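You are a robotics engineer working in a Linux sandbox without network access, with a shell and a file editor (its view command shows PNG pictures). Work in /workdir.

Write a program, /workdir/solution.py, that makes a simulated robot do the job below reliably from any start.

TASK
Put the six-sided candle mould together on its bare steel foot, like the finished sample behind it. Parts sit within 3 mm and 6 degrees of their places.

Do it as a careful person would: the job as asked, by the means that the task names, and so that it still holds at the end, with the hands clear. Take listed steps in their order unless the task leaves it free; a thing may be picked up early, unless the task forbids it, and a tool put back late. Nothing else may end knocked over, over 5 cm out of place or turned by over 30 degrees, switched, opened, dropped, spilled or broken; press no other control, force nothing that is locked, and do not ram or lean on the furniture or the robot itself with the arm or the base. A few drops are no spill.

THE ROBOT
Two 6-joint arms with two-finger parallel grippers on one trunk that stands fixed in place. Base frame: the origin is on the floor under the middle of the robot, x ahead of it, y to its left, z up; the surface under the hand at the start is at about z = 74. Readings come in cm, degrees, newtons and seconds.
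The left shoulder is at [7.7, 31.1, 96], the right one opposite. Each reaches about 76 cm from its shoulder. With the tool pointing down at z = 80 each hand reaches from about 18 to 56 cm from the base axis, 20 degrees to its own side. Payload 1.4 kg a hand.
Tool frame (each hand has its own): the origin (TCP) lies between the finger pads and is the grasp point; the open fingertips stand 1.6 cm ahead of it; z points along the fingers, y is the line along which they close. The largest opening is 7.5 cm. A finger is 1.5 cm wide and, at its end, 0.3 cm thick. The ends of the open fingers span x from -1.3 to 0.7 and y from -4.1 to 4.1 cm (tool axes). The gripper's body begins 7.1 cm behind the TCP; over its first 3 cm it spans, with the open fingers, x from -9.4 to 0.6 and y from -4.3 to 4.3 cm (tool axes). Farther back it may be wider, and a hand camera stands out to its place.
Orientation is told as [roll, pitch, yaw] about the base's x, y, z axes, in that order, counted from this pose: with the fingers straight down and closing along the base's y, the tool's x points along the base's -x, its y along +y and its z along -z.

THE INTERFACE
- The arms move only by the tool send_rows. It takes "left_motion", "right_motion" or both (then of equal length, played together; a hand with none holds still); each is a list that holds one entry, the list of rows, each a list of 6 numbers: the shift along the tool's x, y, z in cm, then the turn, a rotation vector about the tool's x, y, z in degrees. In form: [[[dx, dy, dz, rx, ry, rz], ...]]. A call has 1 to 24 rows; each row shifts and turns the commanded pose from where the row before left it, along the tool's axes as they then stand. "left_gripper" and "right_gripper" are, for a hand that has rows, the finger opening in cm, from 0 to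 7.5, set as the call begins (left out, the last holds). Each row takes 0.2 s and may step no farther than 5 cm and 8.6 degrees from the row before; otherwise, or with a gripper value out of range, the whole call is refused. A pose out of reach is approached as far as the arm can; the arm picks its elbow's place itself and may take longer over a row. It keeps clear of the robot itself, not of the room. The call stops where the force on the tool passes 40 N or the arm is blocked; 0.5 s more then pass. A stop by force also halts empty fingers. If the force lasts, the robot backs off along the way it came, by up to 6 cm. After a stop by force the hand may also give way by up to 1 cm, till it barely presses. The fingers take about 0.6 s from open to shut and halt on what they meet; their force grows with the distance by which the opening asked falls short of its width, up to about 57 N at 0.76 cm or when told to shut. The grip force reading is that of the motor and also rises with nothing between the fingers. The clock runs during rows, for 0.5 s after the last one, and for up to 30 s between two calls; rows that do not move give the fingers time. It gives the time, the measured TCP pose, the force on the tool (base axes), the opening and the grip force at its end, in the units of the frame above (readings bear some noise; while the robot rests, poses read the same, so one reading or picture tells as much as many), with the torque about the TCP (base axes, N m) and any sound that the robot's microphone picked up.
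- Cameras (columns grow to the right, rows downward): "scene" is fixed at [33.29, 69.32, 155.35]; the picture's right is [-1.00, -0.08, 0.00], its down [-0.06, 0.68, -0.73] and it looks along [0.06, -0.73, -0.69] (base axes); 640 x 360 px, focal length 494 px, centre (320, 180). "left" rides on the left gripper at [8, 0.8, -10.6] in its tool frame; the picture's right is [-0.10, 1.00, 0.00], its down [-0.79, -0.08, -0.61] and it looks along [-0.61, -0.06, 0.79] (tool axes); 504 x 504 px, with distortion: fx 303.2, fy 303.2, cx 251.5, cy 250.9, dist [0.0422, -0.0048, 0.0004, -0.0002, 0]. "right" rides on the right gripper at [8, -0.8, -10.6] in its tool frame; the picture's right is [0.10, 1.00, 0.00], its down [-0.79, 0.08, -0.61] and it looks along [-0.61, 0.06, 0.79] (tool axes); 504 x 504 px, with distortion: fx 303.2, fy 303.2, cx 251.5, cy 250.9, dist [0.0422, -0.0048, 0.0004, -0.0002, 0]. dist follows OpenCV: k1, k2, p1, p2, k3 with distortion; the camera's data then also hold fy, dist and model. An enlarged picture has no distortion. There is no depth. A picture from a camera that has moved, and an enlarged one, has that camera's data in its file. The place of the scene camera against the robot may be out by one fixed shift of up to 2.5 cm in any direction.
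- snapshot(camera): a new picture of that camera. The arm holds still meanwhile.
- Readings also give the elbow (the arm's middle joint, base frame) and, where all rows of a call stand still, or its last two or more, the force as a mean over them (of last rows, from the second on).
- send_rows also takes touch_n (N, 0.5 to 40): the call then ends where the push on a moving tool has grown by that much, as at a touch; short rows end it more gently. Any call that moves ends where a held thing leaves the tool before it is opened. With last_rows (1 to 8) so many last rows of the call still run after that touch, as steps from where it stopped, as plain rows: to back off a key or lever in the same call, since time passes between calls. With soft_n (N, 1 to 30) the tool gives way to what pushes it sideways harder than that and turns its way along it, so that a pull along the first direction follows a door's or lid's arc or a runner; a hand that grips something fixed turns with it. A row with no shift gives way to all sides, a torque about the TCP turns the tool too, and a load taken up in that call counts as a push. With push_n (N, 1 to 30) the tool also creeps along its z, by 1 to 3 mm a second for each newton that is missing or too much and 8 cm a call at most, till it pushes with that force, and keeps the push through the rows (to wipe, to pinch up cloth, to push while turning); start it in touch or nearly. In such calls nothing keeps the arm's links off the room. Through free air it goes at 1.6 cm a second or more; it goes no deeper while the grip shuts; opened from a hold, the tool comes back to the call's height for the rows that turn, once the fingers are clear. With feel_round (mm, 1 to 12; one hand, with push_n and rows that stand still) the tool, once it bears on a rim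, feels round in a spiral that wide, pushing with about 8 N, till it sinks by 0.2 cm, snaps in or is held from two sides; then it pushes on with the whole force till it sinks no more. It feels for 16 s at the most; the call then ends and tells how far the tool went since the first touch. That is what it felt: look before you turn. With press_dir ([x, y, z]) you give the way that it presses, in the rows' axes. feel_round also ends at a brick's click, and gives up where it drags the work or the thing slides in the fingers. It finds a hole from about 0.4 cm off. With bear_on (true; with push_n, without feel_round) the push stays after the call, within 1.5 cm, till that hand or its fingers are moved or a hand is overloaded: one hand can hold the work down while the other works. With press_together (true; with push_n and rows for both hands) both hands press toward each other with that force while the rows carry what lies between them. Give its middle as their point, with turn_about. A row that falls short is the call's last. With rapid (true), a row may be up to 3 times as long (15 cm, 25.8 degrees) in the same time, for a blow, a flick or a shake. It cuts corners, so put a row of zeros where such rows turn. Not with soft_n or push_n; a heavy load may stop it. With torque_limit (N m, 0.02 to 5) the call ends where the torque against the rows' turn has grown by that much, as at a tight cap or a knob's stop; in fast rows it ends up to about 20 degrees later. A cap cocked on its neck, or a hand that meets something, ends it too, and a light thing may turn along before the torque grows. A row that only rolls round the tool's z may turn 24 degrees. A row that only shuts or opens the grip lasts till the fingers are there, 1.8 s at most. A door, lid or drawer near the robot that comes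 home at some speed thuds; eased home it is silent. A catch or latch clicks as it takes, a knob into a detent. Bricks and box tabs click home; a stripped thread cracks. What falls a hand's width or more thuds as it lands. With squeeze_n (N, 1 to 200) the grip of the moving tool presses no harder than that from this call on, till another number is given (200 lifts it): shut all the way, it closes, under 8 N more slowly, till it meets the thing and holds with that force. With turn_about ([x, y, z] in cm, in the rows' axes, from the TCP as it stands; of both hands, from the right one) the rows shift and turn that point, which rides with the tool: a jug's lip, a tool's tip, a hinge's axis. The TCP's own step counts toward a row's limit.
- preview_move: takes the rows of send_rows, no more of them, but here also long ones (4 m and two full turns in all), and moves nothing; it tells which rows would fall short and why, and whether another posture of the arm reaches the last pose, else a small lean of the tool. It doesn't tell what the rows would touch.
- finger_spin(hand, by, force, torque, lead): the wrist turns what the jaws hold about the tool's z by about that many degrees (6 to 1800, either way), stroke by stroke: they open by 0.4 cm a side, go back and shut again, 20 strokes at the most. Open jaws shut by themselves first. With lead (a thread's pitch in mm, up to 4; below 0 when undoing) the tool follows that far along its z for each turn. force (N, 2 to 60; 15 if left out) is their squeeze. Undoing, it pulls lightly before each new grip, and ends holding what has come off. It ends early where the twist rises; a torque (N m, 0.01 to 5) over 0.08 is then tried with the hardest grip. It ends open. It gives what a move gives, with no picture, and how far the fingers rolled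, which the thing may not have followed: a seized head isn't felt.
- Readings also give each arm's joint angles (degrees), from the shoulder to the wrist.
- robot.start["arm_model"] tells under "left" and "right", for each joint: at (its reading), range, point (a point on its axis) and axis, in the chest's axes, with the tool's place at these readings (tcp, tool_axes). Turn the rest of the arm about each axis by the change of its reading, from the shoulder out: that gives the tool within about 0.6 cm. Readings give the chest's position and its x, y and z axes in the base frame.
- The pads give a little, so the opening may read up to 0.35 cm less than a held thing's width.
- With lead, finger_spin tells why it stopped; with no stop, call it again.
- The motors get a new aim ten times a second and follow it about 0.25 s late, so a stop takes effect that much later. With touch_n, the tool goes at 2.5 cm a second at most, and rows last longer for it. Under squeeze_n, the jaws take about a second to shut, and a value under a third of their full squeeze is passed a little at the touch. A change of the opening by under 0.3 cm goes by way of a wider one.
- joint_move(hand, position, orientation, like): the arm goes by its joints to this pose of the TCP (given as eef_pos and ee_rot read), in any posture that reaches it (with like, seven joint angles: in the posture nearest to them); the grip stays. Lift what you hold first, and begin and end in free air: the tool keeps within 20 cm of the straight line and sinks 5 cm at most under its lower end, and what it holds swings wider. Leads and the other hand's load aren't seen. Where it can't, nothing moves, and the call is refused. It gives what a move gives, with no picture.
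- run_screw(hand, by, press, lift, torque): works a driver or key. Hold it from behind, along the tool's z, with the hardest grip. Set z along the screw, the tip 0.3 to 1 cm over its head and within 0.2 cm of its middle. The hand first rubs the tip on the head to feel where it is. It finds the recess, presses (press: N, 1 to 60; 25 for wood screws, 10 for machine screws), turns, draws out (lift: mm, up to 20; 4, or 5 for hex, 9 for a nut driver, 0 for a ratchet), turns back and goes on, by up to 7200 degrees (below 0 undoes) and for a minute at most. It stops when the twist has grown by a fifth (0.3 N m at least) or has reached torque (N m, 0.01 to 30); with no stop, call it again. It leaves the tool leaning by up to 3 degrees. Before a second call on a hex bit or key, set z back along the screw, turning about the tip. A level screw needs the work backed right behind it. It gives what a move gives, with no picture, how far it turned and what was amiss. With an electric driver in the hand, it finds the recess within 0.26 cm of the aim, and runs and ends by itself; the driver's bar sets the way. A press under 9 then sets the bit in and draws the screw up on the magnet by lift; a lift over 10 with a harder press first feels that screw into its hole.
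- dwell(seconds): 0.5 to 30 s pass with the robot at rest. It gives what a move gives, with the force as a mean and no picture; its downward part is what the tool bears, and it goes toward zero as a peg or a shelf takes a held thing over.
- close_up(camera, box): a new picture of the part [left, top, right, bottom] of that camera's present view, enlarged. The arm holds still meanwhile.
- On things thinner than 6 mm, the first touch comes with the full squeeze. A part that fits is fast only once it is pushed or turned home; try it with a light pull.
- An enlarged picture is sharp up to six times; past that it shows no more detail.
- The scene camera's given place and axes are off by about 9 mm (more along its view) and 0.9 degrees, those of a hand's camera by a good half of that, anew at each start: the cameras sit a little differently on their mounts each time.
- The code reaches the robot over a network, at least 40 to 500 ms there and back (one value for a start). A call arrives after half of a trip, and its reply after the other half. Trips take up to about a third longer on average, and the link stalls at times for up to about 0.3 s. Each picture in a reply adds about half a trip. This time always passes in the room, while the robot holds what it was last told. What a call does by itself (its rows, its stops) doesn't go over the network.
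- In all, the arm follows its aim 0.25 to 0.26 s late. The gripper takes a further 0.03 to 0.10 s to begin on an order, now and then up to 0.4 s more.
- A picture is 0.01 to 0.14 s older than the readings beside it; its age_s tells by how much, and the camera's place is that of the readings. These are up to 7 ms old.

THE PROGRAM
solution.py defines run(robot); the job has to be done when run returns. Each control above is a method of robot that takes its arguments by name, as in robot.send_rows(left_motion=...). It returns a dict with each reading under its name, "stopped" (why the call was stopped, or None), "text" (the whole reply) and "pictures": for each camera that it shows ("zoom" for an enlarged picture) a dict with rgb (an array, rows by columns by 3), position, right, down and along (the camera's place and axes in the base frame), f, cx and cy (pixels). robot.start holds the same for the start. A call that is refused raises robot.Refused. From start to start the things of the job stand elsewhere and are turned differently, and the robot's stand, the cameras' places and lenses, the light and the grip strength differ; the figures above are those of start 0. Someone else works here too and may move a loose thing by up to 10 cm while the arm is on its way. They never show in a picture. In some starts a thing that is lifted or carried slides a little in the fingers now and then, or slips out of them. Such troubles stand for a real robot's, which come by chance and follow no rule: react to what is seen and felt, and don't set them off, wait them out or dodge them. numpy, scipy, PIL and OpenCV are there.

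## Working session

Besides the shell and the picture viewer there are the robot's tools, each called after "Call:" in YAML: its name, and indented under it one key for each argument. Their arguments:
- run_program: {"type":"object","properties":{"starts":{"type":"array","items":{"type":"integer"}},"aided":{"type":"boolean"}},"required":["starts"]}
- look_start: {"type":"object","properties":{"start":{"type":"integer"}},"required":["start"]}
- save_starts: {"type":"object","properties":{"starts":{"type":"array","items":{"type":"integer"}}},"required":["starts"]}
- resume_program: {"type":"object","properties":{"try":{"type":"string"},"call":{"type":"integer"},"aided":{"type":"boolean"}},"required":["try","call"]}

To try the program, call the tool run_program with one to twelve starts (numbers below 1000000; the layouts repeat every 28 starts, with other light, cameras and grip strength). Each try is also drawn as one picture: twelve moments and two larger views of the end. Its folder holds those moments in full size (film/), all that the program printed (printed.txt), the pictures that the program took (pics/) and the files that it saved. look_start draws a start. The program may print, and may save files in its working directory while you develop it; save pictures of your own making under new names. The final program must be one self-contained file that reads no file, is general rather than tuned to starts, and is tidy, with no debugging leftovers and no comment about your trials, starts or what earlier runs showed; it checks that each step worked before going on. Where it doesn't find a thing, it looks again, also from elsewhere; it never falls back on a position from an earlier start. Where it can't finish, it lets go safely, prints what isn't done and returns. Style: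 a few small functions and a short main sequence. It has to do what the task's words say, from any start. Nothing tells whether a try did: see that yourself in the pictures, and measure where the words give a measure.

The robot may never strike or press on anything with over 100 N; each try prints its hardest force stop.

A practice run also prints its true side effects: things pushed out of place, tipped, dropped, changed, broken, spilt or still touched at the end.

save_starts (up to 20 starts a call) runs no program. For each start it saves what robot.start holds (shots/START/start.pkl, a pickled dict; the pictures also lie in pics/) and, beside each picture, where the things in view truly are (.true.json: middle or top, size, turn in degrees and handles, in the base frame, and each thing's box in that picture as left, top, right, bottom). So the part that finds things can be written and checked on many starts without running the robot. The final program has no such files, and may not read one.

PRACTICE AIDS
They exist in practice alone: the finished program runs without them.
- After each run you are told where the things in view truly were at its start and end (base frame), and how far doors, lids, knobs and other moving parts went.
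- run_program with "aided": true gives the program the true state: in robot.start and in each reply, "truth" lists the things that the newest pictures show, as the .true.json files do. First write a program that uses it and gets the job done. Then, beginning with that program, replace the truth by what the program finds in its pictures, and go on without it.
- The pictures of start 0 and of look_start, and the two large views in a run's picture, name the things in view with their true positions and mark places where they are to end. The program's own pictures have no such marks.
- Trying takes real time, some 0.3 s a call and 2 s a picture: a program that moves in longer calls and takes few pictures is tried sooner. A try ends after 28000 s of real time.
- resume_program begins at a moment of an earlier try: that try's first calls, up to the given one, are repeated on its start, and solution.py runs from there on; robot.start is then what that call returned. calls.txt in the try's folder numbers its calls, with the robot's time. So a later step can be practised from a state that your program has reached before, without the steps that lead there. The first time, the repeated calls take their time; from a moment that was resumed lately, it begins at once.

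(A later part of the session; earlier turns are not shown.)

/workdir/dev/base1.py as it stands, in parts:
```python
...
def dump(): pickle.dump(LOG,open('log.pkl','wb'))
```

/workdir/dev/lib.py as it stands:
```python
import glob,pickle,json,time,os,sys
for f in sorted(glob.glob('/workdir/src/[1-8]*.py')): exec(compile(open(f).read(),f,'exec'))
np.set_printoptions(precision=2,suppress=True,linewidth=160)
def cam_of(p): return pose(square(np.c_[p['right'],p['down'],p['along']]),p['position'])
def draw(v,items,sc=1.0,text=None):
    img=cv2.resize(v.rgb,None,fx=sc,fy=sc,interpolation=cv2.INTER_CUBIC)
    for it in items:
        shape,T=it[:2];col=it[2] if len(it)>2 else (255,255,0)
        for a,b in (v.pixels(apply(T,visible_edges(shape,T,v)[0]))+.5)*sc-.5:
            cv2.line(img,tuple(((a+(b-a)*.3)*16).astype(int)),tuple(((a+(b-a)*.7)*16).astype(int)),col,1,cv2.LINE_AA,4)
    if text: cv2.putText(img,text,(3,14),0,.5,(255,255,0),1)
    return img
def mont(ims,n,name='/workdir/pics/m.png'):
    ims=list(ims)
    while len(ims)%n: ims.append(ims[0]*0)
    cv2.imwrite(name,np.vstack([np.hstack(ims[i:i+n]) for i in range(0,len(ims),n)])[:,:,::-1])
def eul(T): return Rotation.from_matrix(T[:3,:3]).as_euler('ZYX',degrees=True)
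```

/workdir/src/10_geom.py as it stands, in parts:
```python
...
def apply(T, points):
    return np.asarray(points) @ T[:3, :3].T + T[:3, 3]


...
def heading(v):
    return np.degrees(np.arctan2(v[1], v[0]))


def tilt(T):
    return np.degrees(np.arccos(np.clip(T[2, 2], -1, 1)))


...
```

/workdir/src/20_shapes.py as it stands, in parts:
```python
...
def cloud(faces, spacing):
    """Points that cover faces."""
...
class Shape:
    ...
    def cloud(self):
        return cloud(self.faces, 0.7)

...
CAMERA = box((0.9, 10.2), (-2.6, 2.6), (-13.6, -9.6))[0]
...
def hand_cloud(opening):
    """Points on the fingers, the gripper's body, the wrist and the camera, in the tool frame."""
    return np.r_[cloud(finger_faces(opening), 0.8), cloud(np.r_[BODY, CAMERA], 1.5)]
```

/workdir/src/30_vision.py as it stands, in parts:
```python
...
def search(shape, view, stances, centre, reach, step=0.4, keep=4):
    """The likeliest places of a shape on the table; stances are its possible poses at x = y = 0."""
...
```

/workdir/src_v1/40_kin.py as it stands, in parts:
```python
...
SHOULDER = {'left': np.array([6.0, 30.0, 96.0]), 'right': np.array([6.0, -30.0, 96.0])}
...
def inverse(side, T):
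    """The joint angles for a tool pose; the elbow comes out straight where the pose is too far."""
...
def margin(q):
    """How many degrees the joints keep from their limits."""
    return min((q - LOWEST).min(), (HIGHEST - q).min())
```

```bash
cd /workdir/dev; cat > t_body.py <<'E'
from lib import *
import re
out=pickle.load(open('/workdir/runs/021_start5/body.pkl','rb'))
data=[]
for side,P,t in out:
    m=re.search(r'row ([\d, ]+) \((.*?);',t)
    if not m: 
        print('none',side,P[0][:3,3],t[:60]);continue
    rows=[int(x) for x in m.group(1).split(',')]
    last=24
    if 24 not in rows: continue
    while last-1 in rows: last-=1
    if last==1: continue
    T=P[last-1];q=inverse(side,T)
    ok=margin(q)>0
    if not ok: continue
    cam=apply(T,cloud(CAMERA,0.5));allp=apply(T,hand_cloud(7))
    why='body' if 'body' in t else 'other'
    data.append((side,T,q))
    print(side[0],why,T[:3,3],'yaw %.0f'%heading(T[:3,1]*1)+' pitch %.0f'%(180-tilt(T)),q.round(),'cam min x',cam[cam[:,0].argmin()],'cam z',cam[:,2].min().round(1),cam[:,2].max().round(1))
pickle.dump(data,open('body_data.pkl','wb'))
E
python t_body.py | cut -c1-170 | head -130
```

```text
l other [18.  0. 76.] yaw 50 pitch 25 [-61.  58.  80.  66.   9. -19.] cam min x [12.36  1.34 89.01] cam z 85.1 92.6
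l other [19.  0. 80.] yaw 50 pitch 25 [-60.  54.  77.  73.   8. -18.] cam min x [13.36  1.34 93.01] cam z 89.1 96.6
l other [19.  0. 85.] yaw 50 pitch 25 [-60.  49.  74.  81.   8. -18.] cam min x [13.36  1.34 98.01] cam z 94.1 101.6
l body [20.  0. 76.] yaw 50 pitch 0 [-62.  38. 107.  35.   0. -22.] cam min x [10.52  4.56 89.6 ] cam z 85.6 89.6
l body [20.  0. 80.] yaw 50 pitch 0 [-62.  33. 105.  42.   0. -22.] cam min x [10.52  4.56 93.6 ] cam z 89.6 93.6
l body [19.  0. 85.] yaw 50 pitch 0 [-63.  27. 102.  51.   0. -23.] cam min x [ 9.52  4.56 98.6 ] cam z 94.6 98.6
none left [35.  0. 90.] every row is in reach
none left [35.  0. 95.] every row is in reach
l body [26.  0. 76.] yaw 50 pitch 15 [-56.  33. 116.  17.  -4. -16.] cam min x [14.08  6.6  86.5 ] cam z 82.6 88.9
l body [21.  0. 80.] yaw 50 pitch 15 [-63.  23. 120.  23.  -6. -23.] cam min x [ 9.08  6.6  90.5 ] cam z 86.6 92.9
l body [19.  0. 85.] yaw 50 pitch 15 [-67.  15. 118.  34.  -7. -26.] cam min x [ 7.08  6.6  95.5 ] cam z 91.6 97.9
none left [35.  0. 90.] every row is in reach
none left [35.  0. 95.] every row is in reach
l body [27.  0. 76.] yaw 50 pitch 30 [-57.  27. 131.  -7.  -8. -15.] cam min x [13.35  8.06 82.68] cam z 79.2 87.3
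l body [27.  0. 80.] yaw 50 pitch 30 [-57.  20. 129.   2.  -8. -15.] cam min x [13.35  8.06 86.68] cam z 83.2 91.3
l body [19.  0. 85.] yaw 50 pitch 30 [-71.   5. 132.  16. -15. -27.] cam min x [ 5.35  8.06 91.68] cam z 88.2 96.3
none left [35.  0. 90.] every row is in reach
none left [35.  0. 95.] every row is in reach
l body [28.  0. 76.] yaw 50 pitch 45 [-58.  27. 144. -35. -13. -13.] cam min x [13.44  8.83 78.4 ] cam z 75.6 85.0
l body [28.  0. 80.] yaw 50 pitch 45 [-58.  17. 143. -24. -13. -13.] cam min x [13.44  8.83 82.4 ] cam z 79.6 89.0
l body [20.  0. 85.] yaw 50 pitch 45 [-73.   0. 146.  -6. -23. -25.] cam min x [ 5.44  8.83 87.4 ] cam z 84.6 94.0
none left [35.  0. 90.] every row is in reach
none left [35.  0. 95.] every row is in reach
l body [15.  0. 76.] yaw 90 pitch 25 [-56.  45. 106.  44.  21. -54.] cam min x [ 9.81 -2.6  89.01] cam z 85.1 92.6
l other [17.  0. 80.] yaw 90 pitch 25 [-54.  41. 101.  54.  20. -51.] cam min x [11.81 -2.6  93.01] cam z 89.1 96.6
l other [17.  0. 85.] yaw 90 pitch 25 [-54.  35.  98.  63.  20. -51.] cam min x [11.81 -2.6  98.01] cam z 94.1 101.6
l body [16.  0. 76.] yaw 90 pitch 0 [-64.  32. 118.  30.   0. -64.] cam min x [ 5.8 -2.6 89.6] cam z 85.6 89.6
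l body [16.  0. 80.] yaw 90 pitch 0 [-64.  26. 116.  38.   0. -64.] cam min x [ 5.8 -2.6 93.6] cam z 89.6 93.6
l body [16.  0. 85.] yaw 90 pitch 0 [-64.  20. 112.  48.   0. -64.] cam min x [ 5.8 -2.6 98.6] cam z 94.6 98.6
none left [35.  0. 90.] every row is in reach
none left [35.  0. 95.] every row is in reach
l body [29.  0. 76.] yaw 90 pitch 15 [-53.  36. 109.  25. -12. -52.] cam min x [15.63 -2.6  86.5 ] cam z 82.6 88.9
l body [18.  0. 80.] yaw 90 pitch 15 [-68.  22. 121.  32. -14. -68.] cam min x [ 4.63 -2.6  90.5 ] cam z 86.6 92.9
l body [17.  0. 85.] yaw 90 pitch 15 [-70.  15. 116.  43. -14. -69.] cam min x [ 3.63 -2.6  95.5 ] cam z 91.6 97.9
none left [35.  0. 90.] every row is in reach
none left [35.  0. 95.] every row is in reach
l body [31.  0. 76.] yaw 90 pitch 30 [-56.  34. 116.  12. -24. -52.] cam min x [15.37 -2.6  82.68] cam z 79.2 87.3
l body [31.  0. 80.] yaw 90 pitch 30 [-56.  28. 115.  20. -24. -52.] cam min x [15.37 -2.6  86.68] cam z 83.2 91.3
l body [17.  0. 85.] yaw 90 pitch 30 [-78.  13. 121.  39. -29. -76.] cam min x [ 1.37 -2.6  91.68] cam z 88.2 96.3
l body [13.  0. 90.] yaw 90 pitch 30 [-85.   8. 114.  55. -30. -85.] cam min x [-2.63 -2.6  96.68] cam z 93.2 101.3
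l body [13.  0. 95.] yaw 90 pitch 30 [-85.   6. 105.  66. -30. -85.] cam min x [ -2.63  -2.6  101.68] cam z 98.2 106.3
l body [31.  0. 76.] yaw 90 pitch 45 [-61.  33. 125.  -4. -38. -52.] cam min x [14.17 -2.6  78.4 ] cam z 75.6 85.0
l body [32.  0. 80.] yaw 90 pitch 45 [-60.  27. 123.   4. -38. -51.] cam min x [15.17 -2.6  82.4 ] cam z 79.6 89.0
l body [17.  0. 85.] yaw 90 pitch 45 [-86.  15. 123.  37. -45. -84.] cam min x [ 0.17 -2.6  87.4 ] cam z 84.6 94.0
l body [14.  0. 90.] yaw 90 pitch 45 [-91.  11. 116.  55. -45. -92.] cam min x [-2.83 -2.6  92.4 ] cam z 89.6 99.0
l body [14.  0. 95.] yaw 90 pitch 45 [-91.   7. 108.  66. -45. -92.] cam min x [-2.83 -2.6  97.4 ] cam z 94.6 104.0
l body [20. 10. 76.] yaw 30 pitch 25 [-57.  46. 104.  55.  -1.   3.] cam min x [15.15 13.19 89.01] cam z 85.1 92.6
l body [20. 10. 80.] yaw 30 pitch 25 [-57.  41. 103.  61.  -1.   3.] cam min x [15.15 13.19 93.01] cam z 89.1 96.6
l body [20. 10. 85.] yaw 30 pitch 25 [-57.  34. 100.  70.  -1.   3.] cam min x [15.15 13.19 98.01] cam z 94.1 101.6
l body [21. 10. 76.] yaw 30 pitch 0 [-54.  26. 129.  25.   0.   6.] cam min x [13.65 17.53 89.6 ] cam z 85.6 89.6
l body [21. 10. 80.] yaw 30 pitch 0 [-54.  19. 127.  34.   0.   6.] cam min x [13.65 17.53 93.6 ] cam z 89.6 93.6
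l body [20. 10. 85.] yaw 30 pitch 0 [-56.  11. 123.  46.   0.   4.] cam min x [12.65 17.53 98.6 ] cam z 94.6 98.6
none left [35. 10. 90.] every row is in reach
none left [35. 10. 95.] every row is in reach
l body [22. 10. 76.] yaw 30 pitch 15 [-51.  17. 143.   5.   2.   8.] cam min x [13.06 20.28 86.5 ] cam z 82.6 88.9
l body [22. 10. 80.] yaw 30 pitch 15 [-51.   8. 140.  17.   2.   8.] cam min x [13.06 20.28 90.5 ] cam z 86.6 92.9
l body [20. 10. 85.] yaw 30 pitch 15 [-55.  -2. 137.  30.   1.   5.] cam min x [11.06 20.28 95.5 ] cam z 91.6 97.9
none left [35. 10. 90.] every row is in reach
none left [35. 10. 95.] every row is in reach
l body [23. 10. 76.] yaw 30 pitch 30 [-48.  12. 157. -18.   6.  11.] cam min x [12.93 22.24 82.68] cam z 79.2 87.3
l body [23. 10. 80.] yaw 30 pitch 30 [-48.   0. 154.  -3.   6.  11.] cam min x [12.93 22.24 86.68] cam z 83.2 91.3
l body [20. 10. 85.] yaw 30 pitch 30 [-54. -16. 152.  14.   3.   5.] cam min x [ 9.93 22.24 91.68] cam z 88.2 96.3
l body [14. 10. 90.] yaw 30 pitch 30 [-70. -30. 147.  33.  -5.  -9.] cam min x [ 3.93 22.24 96.68] cam z 93.2 101.3
none left [35. 10. 95.] every row is in reach
l body [24. 10. 76.] yaw 30 pitch 45 [-42.  17. 168. -49.  12.  13.] cam min x [13.33 23.27 78.4 ] cam z 75.6 85.0
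l body [24. 10. 80.] yaw 30 pitch 45 [-42.  -1. 167. -29.  12.  13.] cam min x [13.33 23.27 82.4 ] cam z 79.6 89.0
l body [21. 10. 85.] yaw 30 pitch 45 [-50. -25. 165.  -4.   7.   7.] cam min x [10.33 23.27 87.4 ] cam z 84.6 94.0
l body [15. 10. 90.] yaw 30 pitch 45 [-70. -45. 159.  21.  -7.  -7.] cam min x [ 4.33 23.27 92.4 ] cam z 89.6 99.0
l body [16. 10. 95.] yaw 30 pitch 45 [-66. -45. 148.  32.  -4.  -4.] cam min x [ 5.33 23.27 97.4 ] cam z 94.6 104.0
l body [15. 20. 76.] yaw 90 pitch 25 [-27.  29. 140.  33.  11. -24.] cam min x [ 9.81 17.4  89.01] cam z 85.1 92.6
l body [17. 20. 80.] yaw 90 pitch 25 [-24.  23. 135.  45.  10. -22.] cam min x [11.81 17.4  93.01] cam z 89.1 96.6
l body [17. 20. 85.] yaw 90 pitch 25 [-24.  13. 132.  58.  10. -22.] cam min x [11.81 17.4  98.01] cam z 94.1 101.6
none left [35. 20. 90.] every row is in reach
l body [18. 20. 76.] yaw 90 pitch 0 [-31.  10. 154.  16.   0. -31.] cam min x [ 7.8 17.4 89.6] cam z 85.6 89.6
l body [16. 20. 80.] yaw 90 pitch 0 [-35.  -4. 154.  30.   0. -35.] cam min x [ 5.8 17.4 93.6] cam z 89.6 93.6
l body [16. 20. 85.] yaw 90 pitch 0 [-35. -14. 148.  46.   0. -35.] cam min x [ 5.8 17.4 98.6] cam z 94.6 98.6
l body [12. 20. 90.] yaw 90 pitch 0 [-44. -28. 144.  64.   0. -44.] cam min x [  1.8  17.4 103.6] cam z 99.6 103.6
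none left [35. 20. 95.] every row is in reach
l body [29. 20. 76.] yaw 90 pitch 15 [-24.  16. 144.   6.  -6. -23.] cam min x [15.63 17.4  86.5 ] cam z 82.6 88.9
l body [20. 20. 80.] yaw 90 pitch 15 [-36. -10. 158.  20.  -9. -35.] cam min x [ 6.63 17.4  90.5 ] cam z 86.6 92.9
l body [17. 20. 85.] yaw 90 pitch 15 [-42. -26. 154.  41. -10. -41.] cam min x [ 3.63 17.4  95.5 ] cam z 91.6 97.9
l body [13. 20. 90.] yaw 90 pitch 15 [-55. -37. 147.  62. -12. -54.] cam min x [ -0.37  17.4  100.5 ] cam z 96.6 102.9
none left [35. 20. 95.] every row is in reach
l body [31. 20. 76.] yaw 90 pitch 30 [-26.  13. 154. -14. -13. -23.] cam min x [15.37 17.4  82.68] cam z 79.2 87.3
l body [31. 20. 80.] yaw 90 pitch 30 [-26.   2. 151.  -1. -13. -23.] cam min x [15.37 17.4  86.68] cam z 83.2 91.3
l body [17. 20. 85.] yaw 90 pitch 30 [-57. -38. 160.  40. -25. -53.] cam min x [ 1.37 17.4  91.68] cam z 88.2 96.3
l body [14. 20. 90.] yaw 90 pitch 30 [-71. -43. 150.  62. -28. -68.] cam min x [-1.63 17.4  96.68] cam z 93.2 101.3
l body [12. 20. 95.] yaw 90 pitch 30 [-81. -42. 138.  79. -30. -80.] cam min x [ -3.63  17.4  101.68] cam z 98.2 106.3
l body [31. 20. 76.] yaw 90 pitch 45 [-31.  17. 166. -43. -22. -23.] cam min x [14.17 17.4  78.4 ] cam z 75.6 85.0
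l body [32. 20. 80.] yaw 90 pitch 45 [-30.   2. 163. -25. -21. -22.] cam min x [15.17 17.4  82.4 ] cam z 79.6 89.0
l body [25. 20. 85.] yaw 90 pitch 45 [-44. -31. 165.  10. -29. -34.] cam min x [ 8.17 17.4  87.4 ] cam z 84.6 94.0
l body [15. 20. 90.] yaw 90 pitch 45 [-88. -41. 153.  66. -45. -87.] cam min x [-1.83 17.4  92.4 ] cam z 89.6 99.0
l body [13. 20. 95.] yaw 90 pitch 45 [ -99.  -37.  141.   86.  -44. -103.] cam min x [-3.83 17.4  97.4 ] cam z 94.6 104.0
l body [18. 20. 76.] yaw 60 pitch 25 [-36.  35. 129.  41.   2.  -5.] cam min x [12.21 20.34 89.01] cam z 85.1 92.6
l body [19. 20. 80.] yaw 60 pitch 25 [-35.  28. 126.  51.   2.  -4.] cam min x [13.21 20.34 93.01] cam z 89.1 96.6
l body [19. 20. 85.] yaw 60 pitch 25 [-35.  20. 123.  62.   2.  -4.] cam min x [13.21 20.34 98.01] cam z 94.1 101.6
none left [35. 20. 90.] every row is in reach
l body [19. 20. 76.] yaw 60 pitch 0 [-36.  13. 150.  17.   0.  -6.] cam min x [ 8.87 22.85 89.6 ] cam z 85.6 89.6
l body [19. 20. 80.] yaw 60 pitch 0 [-36.   3. 147.  30.   0.  -6.] cam min x [ 8.87 22.85 93.6 ] cam z 89.6 93.6
l body [19. 20. 85.] yaw 60 pitch 0 [-36.  -6. 141.  45.   0.  -6.] cam min x [ 8.87 22.85 98.6 ] cam z 94.6 98.6
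l body [16. 20. 90.] yaw 60 pitch 0 [-41. -17. 137.  60.   0. -11.] cam min x [  5.87  22.85 103.6 ] cam z 99.6 103.6
none left [35. 20. 95.] every row is in reach
l body [27. 20. 76.] yaw 60 pitch 15 [-25.  13. 149.   3.   1.   4.] cam min x [14.12 24.43 86.5 ] cam z 82.6 88.9
l body [21. 20. 80.] yaw 60 pitch 15 [-34.  -8. 157.  16.  -1.  -4.] cam min x [ 8.12 24.43 90.5 ] cam z 86.6 92.9
l body [22. 20. 85.] yaw 60 pitch 15 [-32. -16. 148.  33.  -1.  -2.] cam min x [ 9.12 24.43 95.5 ] cam z 91.6 97.9
l body [21. 20. 90.] yaw 60 pitch 15 [-34. -23. 141.  48.  -1.  -4.] cam min x [  8.12  24.43 100.5 ] cam z 96.6 102.9
none left [35. 20. 95.] every row is in reach
l body [29. 20. 76.] yaw 60 pitch 30 [-22.  10. 160. -19.   4.   7.] cam min x [14.16 25.57 82.68] cam z 79.2 87.3
l body [29. 20. 80.] yaw 60 pitch 30 [-22.  -3. 157.  -4.   4.   7.] cam min x [14.16 25.57 86.68] cam z 83.2 91.3
l body [23. 20. 85.] yaw 60 pitch 30 [-31. -30. 159.  21.  -0.  -1.] cam min x [ 8.16 25.57 91.68] cam z 88.2 96.3
l body [25. 20. 90.] yaw 60 pitch 30 [-27. -30. 147.  33.   1.   2.] cam min x [10.16 25.57 96.68] cam z 93.2 101.3
l body [22. 20. 95.] yaw 60 pitch 30 [-33. -39. 139.  49.  -1.  -2.] cam min x [  7.16  25.57 101.68] cam z 98.2 106.3
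l body [29. 20. 76.] yaw 60 pitch 45 [-20.  17. 173. -54.   7.   7.] cam min x [13.13 26.16 78.4 ] cam z 75.6 85.0
l body [29. 20. 80.] yaw 60 pitch 45 [-20.  -6. 171. -30.   7.   7.] cam min x [13.13 26.16 82.4 ] cam z 79.6 89.0
l body [23. 20. 85.] yaw 60 pitch 45 [-31. -49. 172.  13.  -1.  -1.] cam min x [ 7.13 26.16 87.4 ] cam z 84.6 94.0
l body [25. 20. 90.] yaw 60 pitch 45 [-26. -47. 160.  22.   3.   3.] cam min x [ 9.13 26.16 92.4 ] cam z 89.6 99.0
l body [26. 20. 95.] yaw 60 pitch 45 [-24. -45. 148.  32.   4.   4.] cam min x [10.13 26.16 97.4 ] cam z 94.6 104.0
l body [18. 20. 76.] yaw 120 pitch 25 [-12.  28. 142.  29.  16. -39.] cam min x [12.21 19.66 89.01] cam z 85.1 92.6
l body [19. 20. 80.] yaw 120 pitch 25 [-11.  20. 139.  41.  16. -38.] cam min x [13.21 19.66 93.01] cam z 89.1 96.6
l body [19. 20. 85.] yaw 120 pitch 25 [-11.  10. 135.  54.  16. -38.] cam min x [13.21 19.66 98.01] cam z 94.1 101.6
l body [12. 20. 90.] yaw 120 pitch 25 [-16. -13. 144.  67.  18. -43.] cam min x [  6.21  19.66 103.01] cam z 99.1 106.6
l body [19. 20. 76.] yaw 120 pitch 0 [-25.   9. 155.  15.   0. -55.] cam min x [ 8.87 17.15 89.6 ] cam z 85.6 89.6
l body [19. 20. 80.] yaw 120 pitch 0 [-25.  -2. 152.  30.   0. -55.] cam min x [ 8.87 17.15 93.6 ] cam z 89.6 93.6
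l body [18. 20. 85.] yaw 120 pitch 0 [-26. -14. 147.  46.   0. -56.] cam min x [ 7.87 17.15 98.6 ] cam z 94.6 98.6
l body [14. 20. 90.] yaw 120 pitch 0 [-33. -28. 144.  64.   0. -63.] cam min x [  3.87  17.15 103.6 ] cam z 99.6 103.6
none left [35. 20. 95.] every row is in reach
l body [28. 20. 76.] yaw 120 pitch 15 [-25.  15. 145.  11. -12. -54.] cam min x [15.12 15.57 86.5 ] cam z 82.6 88.9
l body [21. 20. 80.] yaw 120 pitch 15 [-34.  -6. 154.  25. -13. -63.] cam min x [ 8.12 15.57 90.5 ] cam z 86.6 92.9
l body [19. 20. 85.] yaw 120 pitch 15 [-38. -20. 150.  44. -14. -67.] cam min x [ 6.12 15.57 95.5 ] cam z 91.6 97.9
l body [14. 20. 90.] yaw 120 pitch 15 [-52. -33. 145.  66. -15. -81.] cam min x [  1.12  15.57 100.5 ] cam z 96.6 102.9
```

```bash
cd /workdir/dev; cat > t_body2.py <<'E'
from lib import *
data=pickle.load(open('body_data.pkl','rb'))
pts=hand_cloud(7)
rows=[]
for side,T,q in data:
    p=apply(T,pts);x,y,z=p.T
    d1=np.hypot((x-15).clip(0),(z-85).clip(0))+np.minimum(np.maximum(x-15,z-85),0)
    r=np.hypot(x-6,y-SHOULDER[side][1]);d2=r.min()
    d3=np.hypot(x+3,y).min()
    rows.append((d1.min(),d2,z[r.argmin()],d3,side,T[:3,3],heading(T[:3,1])-90,180-tilt(T),q,pts[d1.argmin()]))
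d=np.array([r[0] for r in rows]);print(np.histogram(d,np.arange(-6,12,.5)))
for r in sorted(rows,key=lambda r:r[0]):
    if r[0]>0.8 or r[0]<-1.5:print('%.1f sh %.1f z %.0f trunk %.1f'%r[:4],r[4][0],r[5],'yaw %.0f pitch %.0f'%r[6:8],r[8].round(),r[9].round())
E
python t_body2.py | cut -c1-170 | head -130
```

```text
(array([ 0,  0,  0,  0,  0,  0,  0,  1,  8,  6, 10, 15, 24, 41, 15,  2,  1,  0, 17,  0,  1,  3,  2,  0,  0,  0,  0,  0, 12,  0,  0,  3,  0,  0,  0]), array([-6. , -5.5, -
        6.5,  7. ,  7.5,  8. ,  8.5,  9. ,  9.5, 10. , 10.5, 11. , 11.5]))
-2.1 sh 10.4 z 83 trunk 21.6 l [23. 10. 76.] yaw -60 pitch 30 [-48.  12. 157. -18.   6.  11.] [ 10.  -3. -14.]
-1.9 sh 7.3 z 92 trunk 27.8 l [29. 20. 76.] yaw -30 pitch 45 [-20.  17. 173. -54.   7.   7.] [ 10.  -3. -14.]
-1.9 sh 7.3 z 96 trunk 27.8 l [29. 20. 80.] yaw -30 pitch 45 [-20.  -6. 171. -30.   7.   7.] [ 10.  -3. -14.]
-1.7 sh 28.4 z 92 trunk 16.1 l [30. -8. 76.] yaw -20 pitch 45 [-66.  39. 116. -10. -30. -36.] [ 10.  -3. -14.]
-1.7 sh 8.7 z 92 trunk 22.5 l [24. 10. 76.] yaw -60 pitch 45 [-42.  17. 168. -49.  12.  13.] [ 10.  -3. -14.]
-1.7 sh 8.7 z 96 trunk 22.5 l [24. 10. 80.] yaw -60 pitch 45 [-42.  -1. 167. -29.  12.  13.] [ 10.  -3. -14.]
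-1.6 sh 20.9 z 83 trunk 17.1 l [27.  0. 76.] yaw -40 pitch 30 [-57.  27. 131.  -7.  -8. -15.] [ 10.  -3. -14.]
-1.6 sh 18.8 z 92 trunk 15.7 l [28.  0. 76.] yaw -40 pitch 45 [-58.  27. 144. -35. -13. -13.] [ 10.  -3. -14.]
-1.6 sh 18.8 z 96 trunk 15.7 l [28.  0. 80.] yaw -40 pitch 45 [-58.  17. 143. -24. -13. -13.] [ 10.  -3. -14.]
0.8 sh 22.5 z 99 trunk 13.3 l [19.  0. 85.] yaw -40 pitch 0 [-63.  27. 102.  51.   0. -23.] [ 1. -4.  0.]
0.8 sh 12.0 z 90 trunk 20.8 l [22. 10. 80.] yaw -60 pitch 15 [-51.   8. 140.  17.   2.   8.] [ 1. -6. -5.]
0.8 sh 31.0 z 95 trunk 9.1 l [18. -8. 85.] yaw -20 pitch 15 [-73.  30.  96.  45. -12. -52.] [ 1. -4. -1.]
0.9 sh 8.7 z 92 trunk 19.0 l [20. 10. 85.] yaw -60 pitch 30 [-54. -16. 152.  14.   3.   5.] [ 1. -4. -1.]
0.9 sh 25.0 z 103 trunk 7.6 l [18.  0. 80.] yaw 0 pitch 15 [-68.  22. 121.  32. -14. -68.] [ 1. -6. -6.]
0.9 sh 32.2 z 96 trunk 12.3 l [18. -8. 85.] yaw -20 pitch 0 [-68.  39.  82.  59.   0. -48.] [ 1. -4.  0.]
1.0 sh 11.1 z 93 trunk 24.8 l [19. 20. 80.] yaw -30 pitch 25 [-35.  28. 126.  51.   2.  -4.] [ 1. -4.  2.]
1.0 sh 11.1 z 98 trunk 24.8 l [19. 20. 85.] yaw -30 pitch 25 [-35.  20. 123.  62.   2.  -4.] [ 1. -4.  2.]
1.0 sh 12.1 z 85 trunk 24.2 l [19. 20. 80.] yaw 30 pitch 25 [-11.  20. 139.  41.  16. -38.] [1. 4. 2.]
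1.0 sh 12.1 z 90 trunk 24.2 l [19. 20. 85.] yaw 30 pitch 25 [-11.  10. 135.  54.  16. -38.] [1. 4. 2.]
1.0 sh 24.5 z 105 trunk 4.4 l [17.  0. 85.] yaw 0 pitch 30 [-78.  13. 121.  39. -29. -76.] [ 1. -4. -1.]
1.0 sh 4.5 z 105 trunk 16.2 l [17. 20. 85.] yaw 0 pitch 30 [-57. -38. 160.  40. -25. -53.] [ 1. -4. -1.]
1.0 sh 29.0 z 86 trunk 18.6 l [29.  0. 76.] yaw 0 pitch 15 [-53.  36. 109.  25. -12. -52.] [ 10.  -3. -12.]
1.0 sh 12.1 z 86 trunk 25.5 l [29. 20. 76.] yaw 0 pitch 15 [-24.  16. 144.   6.  -6. -23.] [ 10.  -3. -12.]
1.0 sh 9.9 z 86 trunk 37.4 l [29. 35. 76.] yaw 0 pitch 15 [ 12.  13. 148.   4.   3.  12.] [ 10.  -3. -12.]
1.0 sh 29.0 z 86 trunk 18.6 r [29.  0. 76.] yaw 0 pitch 15 [ 53.  36. 109.  25.  12.  52.] [ 10.  -3. -12.]
1.0 sh 12.1 z 86 trunk 25.5 r [ 29. -20.  76.] yaw 0 pitch 15 [ 24.  16. 144.   6.   6.  23.] [ 10.  -3. -12.]
1.0 sh 9.9 z 86 trunk 37.4 r [ 29. -35.  76.] yaw 0 pitch 15 [-12.  13. 148.   4.  -3. -12.] [ 10.  -3. -12.]
1.0 sh 31.1 z 90 trunk 11.0 l [20. -8. 80.] yaw -20 pitch 15 [-70.  36.  98.  36. -11. -49.] [ 1. -6. -6.]
1.0 sh 9.5 z 91 trunk 13.9 l [19. 20. 85.] yaw 30 pitch 30 [-53. -21. 153.  45. -30. -82.] [ 1.  4. -1.]
1.0 sh 11.0 z 95 trunk 19.0 l [20. 10. 85.] yaw -60 pitch 15 [-55.  -2. 137.  30.   1.   5.] [ 1. -4. -1.]
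1.1 sh 19.1 z 98 trunk 19.5 l [20. 10. 85.] yaw -60 pitch 25 [-57.  34. 100.  70.  -1.   3.] [ 1. -4.  1.]
1.1 sh 14.1 z 99 trunk 19.1 l [20. 10. 85.] yaw -60 pitch 0 [-56.  11. 123.  46.   0.   4.] [ 1. -4.  0.]
1.2 sh 27.4 z 100 trunk 18.4 l [31.  0. 80.] yaw 0 pitch 30 [-56.  28. 115.  20. -24. -52.] [ 10.  -3. -12.]
1.2 sh 11.9 z 87 trunk 25.3 l [31. 20. 80.] yaw 0 pitch 30 [-26.   2. 151.  -1. -13. -23.] [ 10.  -3. -12.]
1.2 sh 9.7 z 87 trunk 36.3 l [31. 35. 80.] yaw 0 pitch 30 [ 14.  -2. 155.  -3.   7.  12.] [ 10.  -3. -12.]
1.2 sh 24.8 z 108 trunk 6.6 l [17.  0. 85.] yaw 0 pitch 15 [-70.  15. 116.  43. -14. -69.] [ 1. -4. -1.]
1.2 sh 6.0 z 108 trunk 18.6 l [17. 20. 85.] yaw 0 pitch 15 [-42. -26. 154.  41. -10. -41.] [ 1. -4. -1.]
1.2 sh 4.6 z 90 trunk 24.1 l [21. 20. 80.] yaw -30 pitch 15 [-34.  -8. 157.  16.  -1.  -4.] [ 1. -6. -6.]
1.2 sh 10.7 z 103 trunk 17.6 l [21. 20. 80.] yaw 30 pitch 15 [-34.  -6. 154.  25. -13. -63.] [ 1.  6. -6.]
1.2 sh 9.7 z 105 trunk 16.1 l [19. 20. 85.] yaw 30 pitch 15 [-38. -20. 150.  44. -14. -67.] [ 1.  4. -1.]
1.2 sh 2.5 z 94 trunk 33.8 l [17. 35. 80.] yaw 0 pitch 0 [ 18.  -7. 157.  30.   0.  18.] [ 1. -6. -5.]
1.3 sh 6.1 z 99 trunk 23.9 l [19. 20. 85.] yaw -30 pitch 0 [-36.  -6. 141.  45.   0.  -6.] [ 1. -4.  0.]
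1.6 sh 7.4 z 90 trunk 19.9 l [20. 20. 80.] yaw 0 pitch 15 [-36. -10. 158.  20.  -9. -35.] [ 10.  -3. -10.]
1.6 sh 3.6 z 90 trunk 34.4 l [22. 35. 80.] yaw 0 pitch 15 [ 17. -12. 159.  18.   4.  17.] [ 10.  -3. -10.]
2.2 sh 3.0 z 99 trunk 34.2 l [18. 35. 85.] yaw 0 pitch 0 [ 17. -15. 148.  47.   0.  17.] [ 1. -4.  0.]
3.2 sh 24.3 z 96 trunk 0.4 l [13.  0. 90.] yaw 0 pitch 30 [-85.   8. 114.  55. -30. -85.] [ 1. -4.  2.]
3.2 sh 5.7 z 97 trunk 13.8 l [14. 10. 90.] yaw -60 pitch 30 [-70. -30. 147.  33.  -5.  -9.] [ 1. -4.  2.]
3.2 sh 4.5 z 110 trunk 15.1 l [14. 20. 90.] yaw 0 pitch 30 [-71. -43. 150.  62. -28. -68.] [ 1. -4.  2.]
3.2 sh 6.8 z 95 trunk 11.0 l [14. 20. 90.] yaw 30 pitch 30 [ -72.  -29.  145.   71.  -29. -103.] [1. 4. 2.]
3.2 sh 6.0 z 95 trunk 19.2 l [12. 20. 90.] yaw 30 pitch 25 [-16. -13. 144.  67.  18. -43.] [-1. -3.  2.]
3.2 sh 4.5 z 113 trunk 17.0 l [13. 20. 90.] yaw 0 pitch 15 [-55. -37. 147.  62. -12. -54.] [ 1. -4.  2.]
3.2 sh 6.8 z 97 trunk 12.9 l [14. 20. 90.] yaw 30 pitch 15 [-52. -33. 145.  66. -15. -81.] [1. 4. 2.]
3.2 sh 4.1 z 92 trunk 24.8 l [23. 20. 85.] yaw -30 pitch 30 [-31. -30. 159.  21.  -0.  -1.] [ 10.  -3. -10.]
3.2 sh 2.4 z 92 trunk 31.9 l [22. 35. 85.] yaw 0 pitch 30 [ 24. -39. 162.  29.  12.  21.] [ 10.  -3. -10.]
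3.3 sh 24.2 z 94 trunk 0.2 l [14.  0. 90.] yaw 0 pitch 45 [-91.  11. 116.  55. -45. -92.] [ 1. -4.  2.]
3.3 sh 4.2 z 106 trunk 14.7 l [15. 10. 90.] yaw -60 pitch 45 [-70. -45. 159.  21.  -7.  -7.] [ 1. -4.  2.]
3.3 sh 28.2 z 106 trunk 0.2 l [12. -8. 90.] yaw -20 pitch 45 [-93.  17. 109.  39. -43. -67.] [ 1. -4.  2.]
3.3 sh 6.7 z 97 trunk 18.0 l [12. 20. 90.] yaw 0 pitch 0 [-44. -28. 144.  64.   0. -44.] [-0. -4.  2.]
3.3 sh 3.6 z 104 trunk 21.7 l [16. 20. 90.] yaw -30 pitch 0 [-41. -17. 137.  60.   0. -11.] [-0. -4.  2.]
3.3 sh 6.9 z 97 trunk 15.8 l [14. 20. 90.] yaw 30 pitch 0 [-33. -28. 144.  64.   0. -63.] [-1.  3.  2.]
3.3 sh 2.4 z 104 trunk 33.6 l [16. 35. 90.] yaw 0 pitch 0 [ 19. -25. 142.  63.   0.  19.] [ 1. -4.  2.]
3.3 sh 4.5 z 107 trunk 14.5 l [15. 20. 90.] yaw 0 pitch 45 [-88. -41. 153.  66. -45. -87.] [ 1. -4.  2.]
4.0 sh 5.5 z 95 trunk 24.7 l [22. 20. 85.] yaw -30 pitch 15 [-32. -16. 148.  33.  -1.  -2.] [ 1. -5. -2.]
4.6 sh 3.9 z 106 trunk 25.8 l [25. 20. 90.] yaw -30 pitch 45 [-26. -47. 160.  22.   3.   3.] [ 10.  -3. -10.]
4.6 sh 1.5 z 106 trunk 31.3 l [25. 35. 90.] yaw 0 pitch 45 [ 26. -51. 160.  29.  18.  19.] [ 10.  -3. -10.]
4.9 sh 2.4 z 99 trunk 33.1 l [19. 35. 90.] yaw 0 pitch 15 [ 21. -34. 146.  54.   5.  20.] [ 1. -4.  2.]
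5.0 sh 2.9 z 95 trunk 34.0 l [21. 35. 85.] yaw 0 pitch 15 [ 18. -24. 153.  37.   5.  18.] [ 1. -4. -1.]
5.1 sh 4.6 z 100 trunk 24.1 l [21. 20. 90.] yaw -30 pitch 15 [-34. -23. 141.  48.  -1.  -4.] [ 1. -4.  2.]
8.2 sh 24.3 z 101 trunk 0.4 l [13.  0. 95.] yaw 0 pitch 30 [-85.   6. 105.  66. -30. -85.] [ 1. -4.  2.]
8.2 sh 4.5 z 101 trunk 14.7 l [12. 20. 95.] yaw 0 pitch 30 [-81. -42. 138.  79. -30. -80.] [ 1. -4.  2.]
8.2 sh 0.5 z 111 trunk 29.7 l [13. 35. 95.] yaw 0 pitch 30 [ 63. -57. 141.  81.  27.  60.] [ 1. -4.  2.]
8.2 sh 3.0 z 108 trunk 34.0 l [13. 35. 95.] yaw 0 pitch 25 [ 16. -10. 130.  84.  -6.  14.] [-1. -3.  2.]
8.2 sh 0.5 z 118 trunk 30.8 l [13. 35. 95.] yaw 0 pitch 15 [ 36. -48. 139.  77.   9.  35.] [ 1. -4.  2.]
8.2 sh 5.8 z 97 trunk 25.9 l [25. 20. 90.] yaw -30 pitch 30 [-27. -30. 147.  33.   1.   2.] [ 10.  -3. -10.]
8.2 sh 3.4 z 97 trunk 32.7 l [24. 35. 90.] yaw 0 pitch 30 [ 20. -37. 150.  39.  10.  18.] [ 10.  -3. -10.]
8.3 sh 24.2 z 99 trunk 0.2 l [14.  0. 95.] yaw 0 pitch 45 [-91.   7. 108.  66. -45. -92.] [ 1. -4.  2.]
8.3 sh 4.7 z 111 trunk 15.6 l [16. 10. 95.] yaw -60 pitch 45 [-66. -45. 148.  32.  -4.  -4.] [ 1. -4.  2.]
8.3 sh 4.3 z 99 trunk 14.5 l [13. 20. 95.] yaw 0 pitch 45 [ -99.  -37.  141.   86.  -44. -103.] [ 1. -4.  2.]
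8.3 sh 28.2 z 111 trunk 0.2 l [12. -8. 95.] yaw -20 pitch 45 [-93.  14. 101.  50. -43. -67.] [ 1. -4.  2.]
8.3 sh 2.5 z 109 trunk 32.9 l [13. 35. 95.] yaw 0 pitch 0 [ 24. -34. 135.  79.   0.  24.] [-0. -4.  2.]
9.6 sh 4.7 z 111 trunk 26.3 l [26. 20. 95.] yaw -30 pitch 45 [-24. -45. 148.  32.   4.   4.] [ 10.  -3. -10.]
9.6 sh 1.5 z 111 trunk 31.3 l [25. 35. 95.] yaw 0 pitch 45 [ 26. -51. 148.  41.  18.  19.] [ 10.  -3. -10.]
9.8 sh 3.3 z 102 trunk 24.3 l [22. 20. 95.] yaw -30 pitch 30 [-33. -39. 139.  49.  -1.  -2.] [ 1. -4.  2.]
```

```bash
cd /workdir; grep -n '!' runs/018_start13/trace.txt | head -3; n=$(grep '!' runs/018_start13/trace.txt | head -1 | awk '{print $1}'); ./tr 018 13 $((n-8)) $((n+22)) | cut -c1-170
```

```text
376: 123  252.6    ! fingers Trouble('the first half has slipped out')
377: 123  252.6   ! pick Trouble('the first half has slipped out')
378: 123  252.6  ! assemble Trouble('the first half has slipped out')
 115 233.8 fit#132 half m=0.47 d=[-0.03 0.08 -0.08 0.08 -0.05 -0.02] at=[53.11 27.7 73.95] tilt=0.6 vis=[1.0]
 115 233.8 fit#133 half m=0.47 d=[-0.03 0.08 -0.08 0.08 -0.05 -0.01] at=[53.11 27.7 73.94] tilt=0.6 vis=[1.0]
 116 236.0 < line miss [-0.23 -0.07 -0.16] 0.5
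 117 240.4 < settle miss [-0.2 -0.03 -0.25] 0.4
 118 240.4 fit#134 half m=0.46 d=[-0.15 0.1 0.01 -0.01 0.07 -0.16] at=[53.13 27.51 73.96] tilt=0.6 vis=[1.0]
 118 240.4 fit#135 half m=0.46 d=[-0.15 0.11 0.01 -0.01 0.08 -0.17] at=[53.13 27.51 73.96] tilt=0.6 vis=[1.0]
 119 245.4 < settle miss [-0. -0.01 -0.1 ] 0.1
 120 245.4 fit#136 half m=0.49 d=[-0.05 0.04 -0.01 0.02 0.02 -0. ] at=[53.12 27.44 73.95] tilt=0.5 vis=[1.0]
 120 245.4 fit#137 half m=0.49 d=[-0.05 0.04 -0.01 0.02 0.02 -0. ] at=[53.12 27.44 73.95] tilt=0.5 vis=[1.0]
 121 248.9 < line miss [-0.02 -0.01 -0.03] 0.4
 122 248.9 fit#138 half m=0.47 d=[-0.07 0.05 -0.04 -0.02 -0.03 -0.05] at=[53.13 27.36 73.9 ] tilt=0.6 vis=[1.0]
 122 248.9 fit#139 half m=0.47 d=[-0.07 0.05 -0.04 -0.02 -0.03 -0.05] at=[53.13 27.36 73.9 ] tilt=0.6 vis=[1.0]
 123 252.6 ! fingers Trouble('the first half has slipped out')
 123 252.6 ! pick Trouble('the first half has slipped out')
 123 252.6 ! assemble Trouble('the first half has slipped out')
 123 252.6 > assemble 
 123 252.6 > free_hand left
 123 252.6 > lose first half
 124 254.8 < fingers 1.48
 124 254.8 > survey 
 124 254.8 > visit left 44.00 0.00
 124 254.8 > travel left [ 38.2 27.45 101.56]
 125 258.4 < line miss [-0.06 0.03 -0.16] 0.1
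 127 261.4 > seek left first half 40.00
 128 261.4 fit#140 half m=0.69 d=[ 0.02 -0.05 -0.04 0.3 -0.34 -5.37] at=[53.15 27.93 73.95] tilt=0.4 vis=[1.0]
 128 261.4 fit#141 half m=0.39 d=[-0.11 -0.11 0.02 -0.18 -0.39 6.49] at=[53.11 27.93 74.02] tilt=0.4 vis=[1.0]
 128 261.4 fit#142 half m=0.45 d=[ 0.22 -0. -0.19 0.49 0.35 -5.39] at=[53.24 27.94 73.79] tilt=0.6 vis=[1.0]
 128 261.4 fit#143 half m=0.58 d=[ 0. 0.02 -0.02 -0.16 0.02 0.04] at=[53.16 27.87 82.47] tilt=179.4 vis=[1.0]
 128 261.4 < seek True
 128 261.4 > next_move 
 128 261.4 < next_move first half left cost 0.6 final True q=[-2. 39. 86. 38. 18. 48.] idx 37 pitch 22
 128 261.4 > pick left first half 
 129 276.9 < fingers 2.42
 129 276.9 > travel left [50.09 30.69 89.27]
 130 280.9 > locate left first half
 131 280.9 fit#144 half m=0.68 d=[-0.06 -0.14 -0.07 0.02 -0.17 -0.03] at=[53.01 27.58 73.88] tilt=0.6 vis=[1.0]
 131 280.9 fit#145 half m=0.59 d=[ 0.01 -0.01 0.02 -0.2 -0.13 -0.03] at=[53.04 27.47 82.35] tilt=179.2 vis=[1.0]
 131 280.9 > travel left [51.02 26.59 86.93]
 133 282.8 fit#146 half m=0.65 d=[-0.27 -0.04 0.01 0.11 0.03 -0.13] at=[52.93 27.32 73.88] tilt=0.6 vis=[1.0]
 133 282.8 fit#147 half m=0.65 d=[-0.27 -0.04 0. 0.12 0.03 -0.13] at=[52.93 27.32 73.88] tilt=0.6 vis=[1.0]
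 134 285.1 < line miss [-0.06 -0.1 -0.29] 0.5
 135 289.5 < settle miss [ 0.02 -0.11 -0.23] 0.2
 136 289.5 fit#148 half m=0.77 d=[ 0.04 -0. 0.08 -0.1 -0. 0.03] at=[52.95 27.35 73.96] tilt=0.6 vis=[1.0]
 137 294.3 < settle miss [-0.09 -0. -0.1 ] 0.2
 138 294.3 fit#149 half m=0.77 d=[-0.03 0.01 -0.03 0.03 -0.01 -0.04] at=[52.93 27.33 73.93] tilt=0.6 vis=[1.0]
 139 297.7 < line miss [ 0.07 -0.02 0.09] 0.1
 140 297.7 fit#150 half m=0.64 d=[-0.05 -0.03 -0.05 -0.02 0.02 0. ] at=[52.94 27.27 73.87] tilt=0.6 vis=[1.0]
 140 297.7 fit#151 half m=0.64 d=[-0.05 -0.03 -0.05 -0.02 0.02 0.01] at=[52.94 27.27 73.87] tilt=0.6 vis=[1.0]
 141 299.6 < line miss [ 0.02 -0.01 0.01] 0.2
 142 299.6 fit#152 half m=0.76 d=[-0.08 0.02 -0. 0.01 0.04 -0.06] at=[52.89 27.2 73.87] tilt=0.5 vis=[1.0]
 143 302.5 < fingers 0.23
 144 304.9 < line miss [ 0.09 0.02 -0.11] 0.2
 144 304.9 < pick opening 0.23
 144 304.9 > recheck 
 145 304.9 TRUTH ('half', [52.8, 27.5, 81.0], 66.0, 0)
 145 304.9 fit#153 block m=0.96 d=[ 0.08 -0.34 -0.19 0.49 0.03 0. ] at=[58.06 -2.63 73.7 ] tilt=0.3 vis=[0.81]
 145 304.9 > insert left [0. 0. 1.8]
 145 304.9 > travel left [44.91 7.39 88.05]
```

```bash
cd /workdir; ./tr 018 13 106 114 | cut -c1-170; grep -h '< pick' runs/01[6-8]*/trace.txt | awk '{print $NF}' | sort -n | uniq -c; python - <<'E'
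import cv2,numpy as np
ims=[cv2.resize(cv2.imread(f'runs/018_start13/fit{n}.jpg'),(504,504)) for n in (130,138,152)]
cv2.imwrite('pics/m.png',np.hstack(ims))
E
```

```text
 106 216.5 fit#121 mould m=0.74 d=[-0.38 0.03 -0.76 -0.78 -0.03 0.17] at=[48.91 9.34 73.21] tilt=0.9 vis=[0.77]
 106 216.5 fit#122 half m=0.67 d=[-0. 0.02 0.01 0.15 -0.03 0.09] at=[48.87 8.94 75.82] tilt=0.7 vis=[0.75, 0.88]
 106 216.5 fit#123 half m=0.67 d=[-0. 0.02 0.01 0.15 -0.03 0.1 ] at=[48.87 8.94 75.82] tilt=0.7 vis=[0.75, 0.88]
 106 216.5 < observe [ 0.03 -0.04 1.85 0.23 -0.29 0.21]
 106 216.5 < sink True
 106 216.5 > let_go left 1.80
 107 219.9 < fingers 1.79
 108 222.8 < line miss [-0.11 0.07 -0.2 ] 0.5
 108 222.8 > verify left 
 108 222.8 > astray left 
 109 222.8 TRUTH ('half', [51.3, 9.0, 80.0], -90.0, 0)
 109 222.8 fit#124 mould m=0.66 d=[ 0.02 -0.01 -0.09 0.21 -0.4 0.16] at=[48.91 8.91 73.87] tilt=0.8 vis=[0.69]
 109 222.8 fit#125 mould m=0.66 d=[ 0.01 -0.01 -0.09 0.21 -0.41 0.17] at=[48.91 8.91 73.87] tilt=0.8 vis=[0.69]
 109 222.8 fit#126 mould m=0.66 d=[ 0.01 -0.01 -0.09 0.21 -0.42 0.17] at=[48.91 8.91 73.87] tilt=0.8 vis=[0.69]
 110 222.8 fit#127 mould m=0.77 d=[-0.44 0.09 -0.69 -0.93 0.36 0.24] at=[48.92 9.37 73.18] tilt=0.8 vis=[0.73]
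 110 222.8 fit#128 half m=0.68 d=[ 0.01 -0.01 -0. -0.12 -0.15 0.03] at=[48.89 8.91 75.67] tilt=0.9 vis=[0.92, 0.93]
 110 222.8 fit#129 half m=0.68 d=[ 0.01 -0.01 -0. -0.13 -0.15 0.03] at=[48.89 8.91 75.67] tilt=0.9 vis=[0.92, 0.93]
 110 222.8 < astray []
 110 222.8 > survey 
 110 222.8 > next_move 
 110 222.8 < next_move first half left cost 0.0 final True q=[ -7. 46. 74. 42. -3. -14.] idx 36 pitch 15
 110 222.8 > pick left first half 
 111 226.7 < fingers 2.42
 111 226.7 > travel left [50.33 25.65 89.46]
 112 231.8 > locate left first half
 113 231.8 fit#130 half m=0.48 d=[-0.01 -0.14 0.12 0.33 -0.03 6.21] at=[53.16 27.77 74.03] tilt=0.6 vis=[1.0]
 113 231.8 fit#131 half m=0.37 d=[-0.01 0.04 0.44 -0.66 -0.26 0.2 ] at=[53.18 27.69 82.07] tilt=179.2 vis=[1.0]
 113 231.8 > travel left [52.96 25.49 87.06]
      1 0.17
      4 0.18
      4 0.19
     16 0.2
      2 0.21
      8 0.22
      3 0.23
      4 0.24
      3 0.26
      3 0.27
      2 0.28
      5 0.29
      2 0.3
      1 5.5
      5 5.51
      3 5.52
      1 5.53
      4 5.54
      1 5.58
      3 5.59
      5 5.6
      1 5.61
      7 5.62
```

View /workdir/pics/m.png

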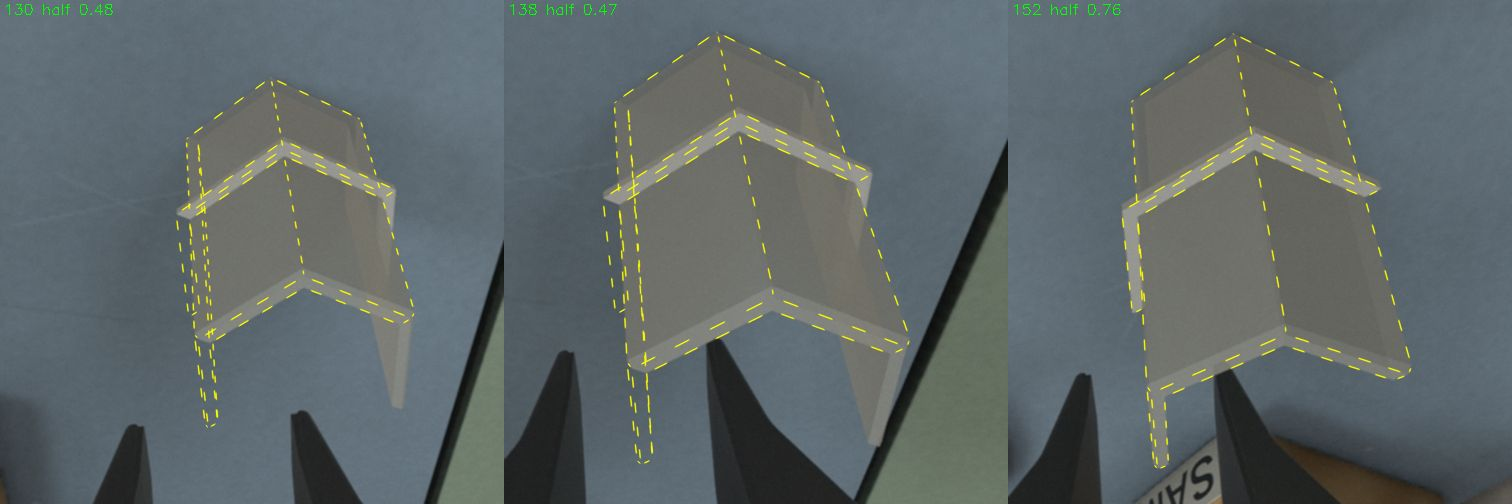

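```bash
cd /workdir; grep -n 'margin(' src/*.py | cut -c1-190; grep -n 'NEAR_TWINS' src/*.py
```

```text
src/40_kin.py:40:def margin(q):
src/50_arm.py:48:        if min(map(margin, aims)) < min(margin(self.aim), 0):
src/60_bench.py:109:                clear = (U for U in options if margin(arm.solve(U)) > 2.5
src/60_bench.py:114:        if margin(arm.solve(goal)) > 1.5:
src/60_bench.py:142:            if margin(arm.solve(goal)) > 6 and goal[0, 3] > 20 and self.route(arm, goal):
src/80_work.py:36:        if margin(arm.solve(goal)) > 3 and room(goal) > 2 and bench.route(arm, goal):
src/80_work.py:79:    while rise > 1 and margin(arm.solve(raised(arm.tool, rise))) < 1.5:
src/80_work.py:175:              if back == 0 or (margin(arm.solve(U)) > 4 and room(U) > 2)}
src/80_work.py:272:        spots = [T for T in free_spots(bench, part, R) if margin(arm.solve(T @ inv(arm.grip))) > 8]
src/20_shapes.py:128:NEAR_TWINS = {HALF: spin('y', 180), CAP: spin('z', 60)}    # turns after which a part looks almost the same
src/65_find.py:18:    if shape in NEAR_TWINS:
src/65_find.py:19:        twin = fit(shape, shape.about(T, NEAR_TWINS[shape]), [view], 0.3, lean)
```

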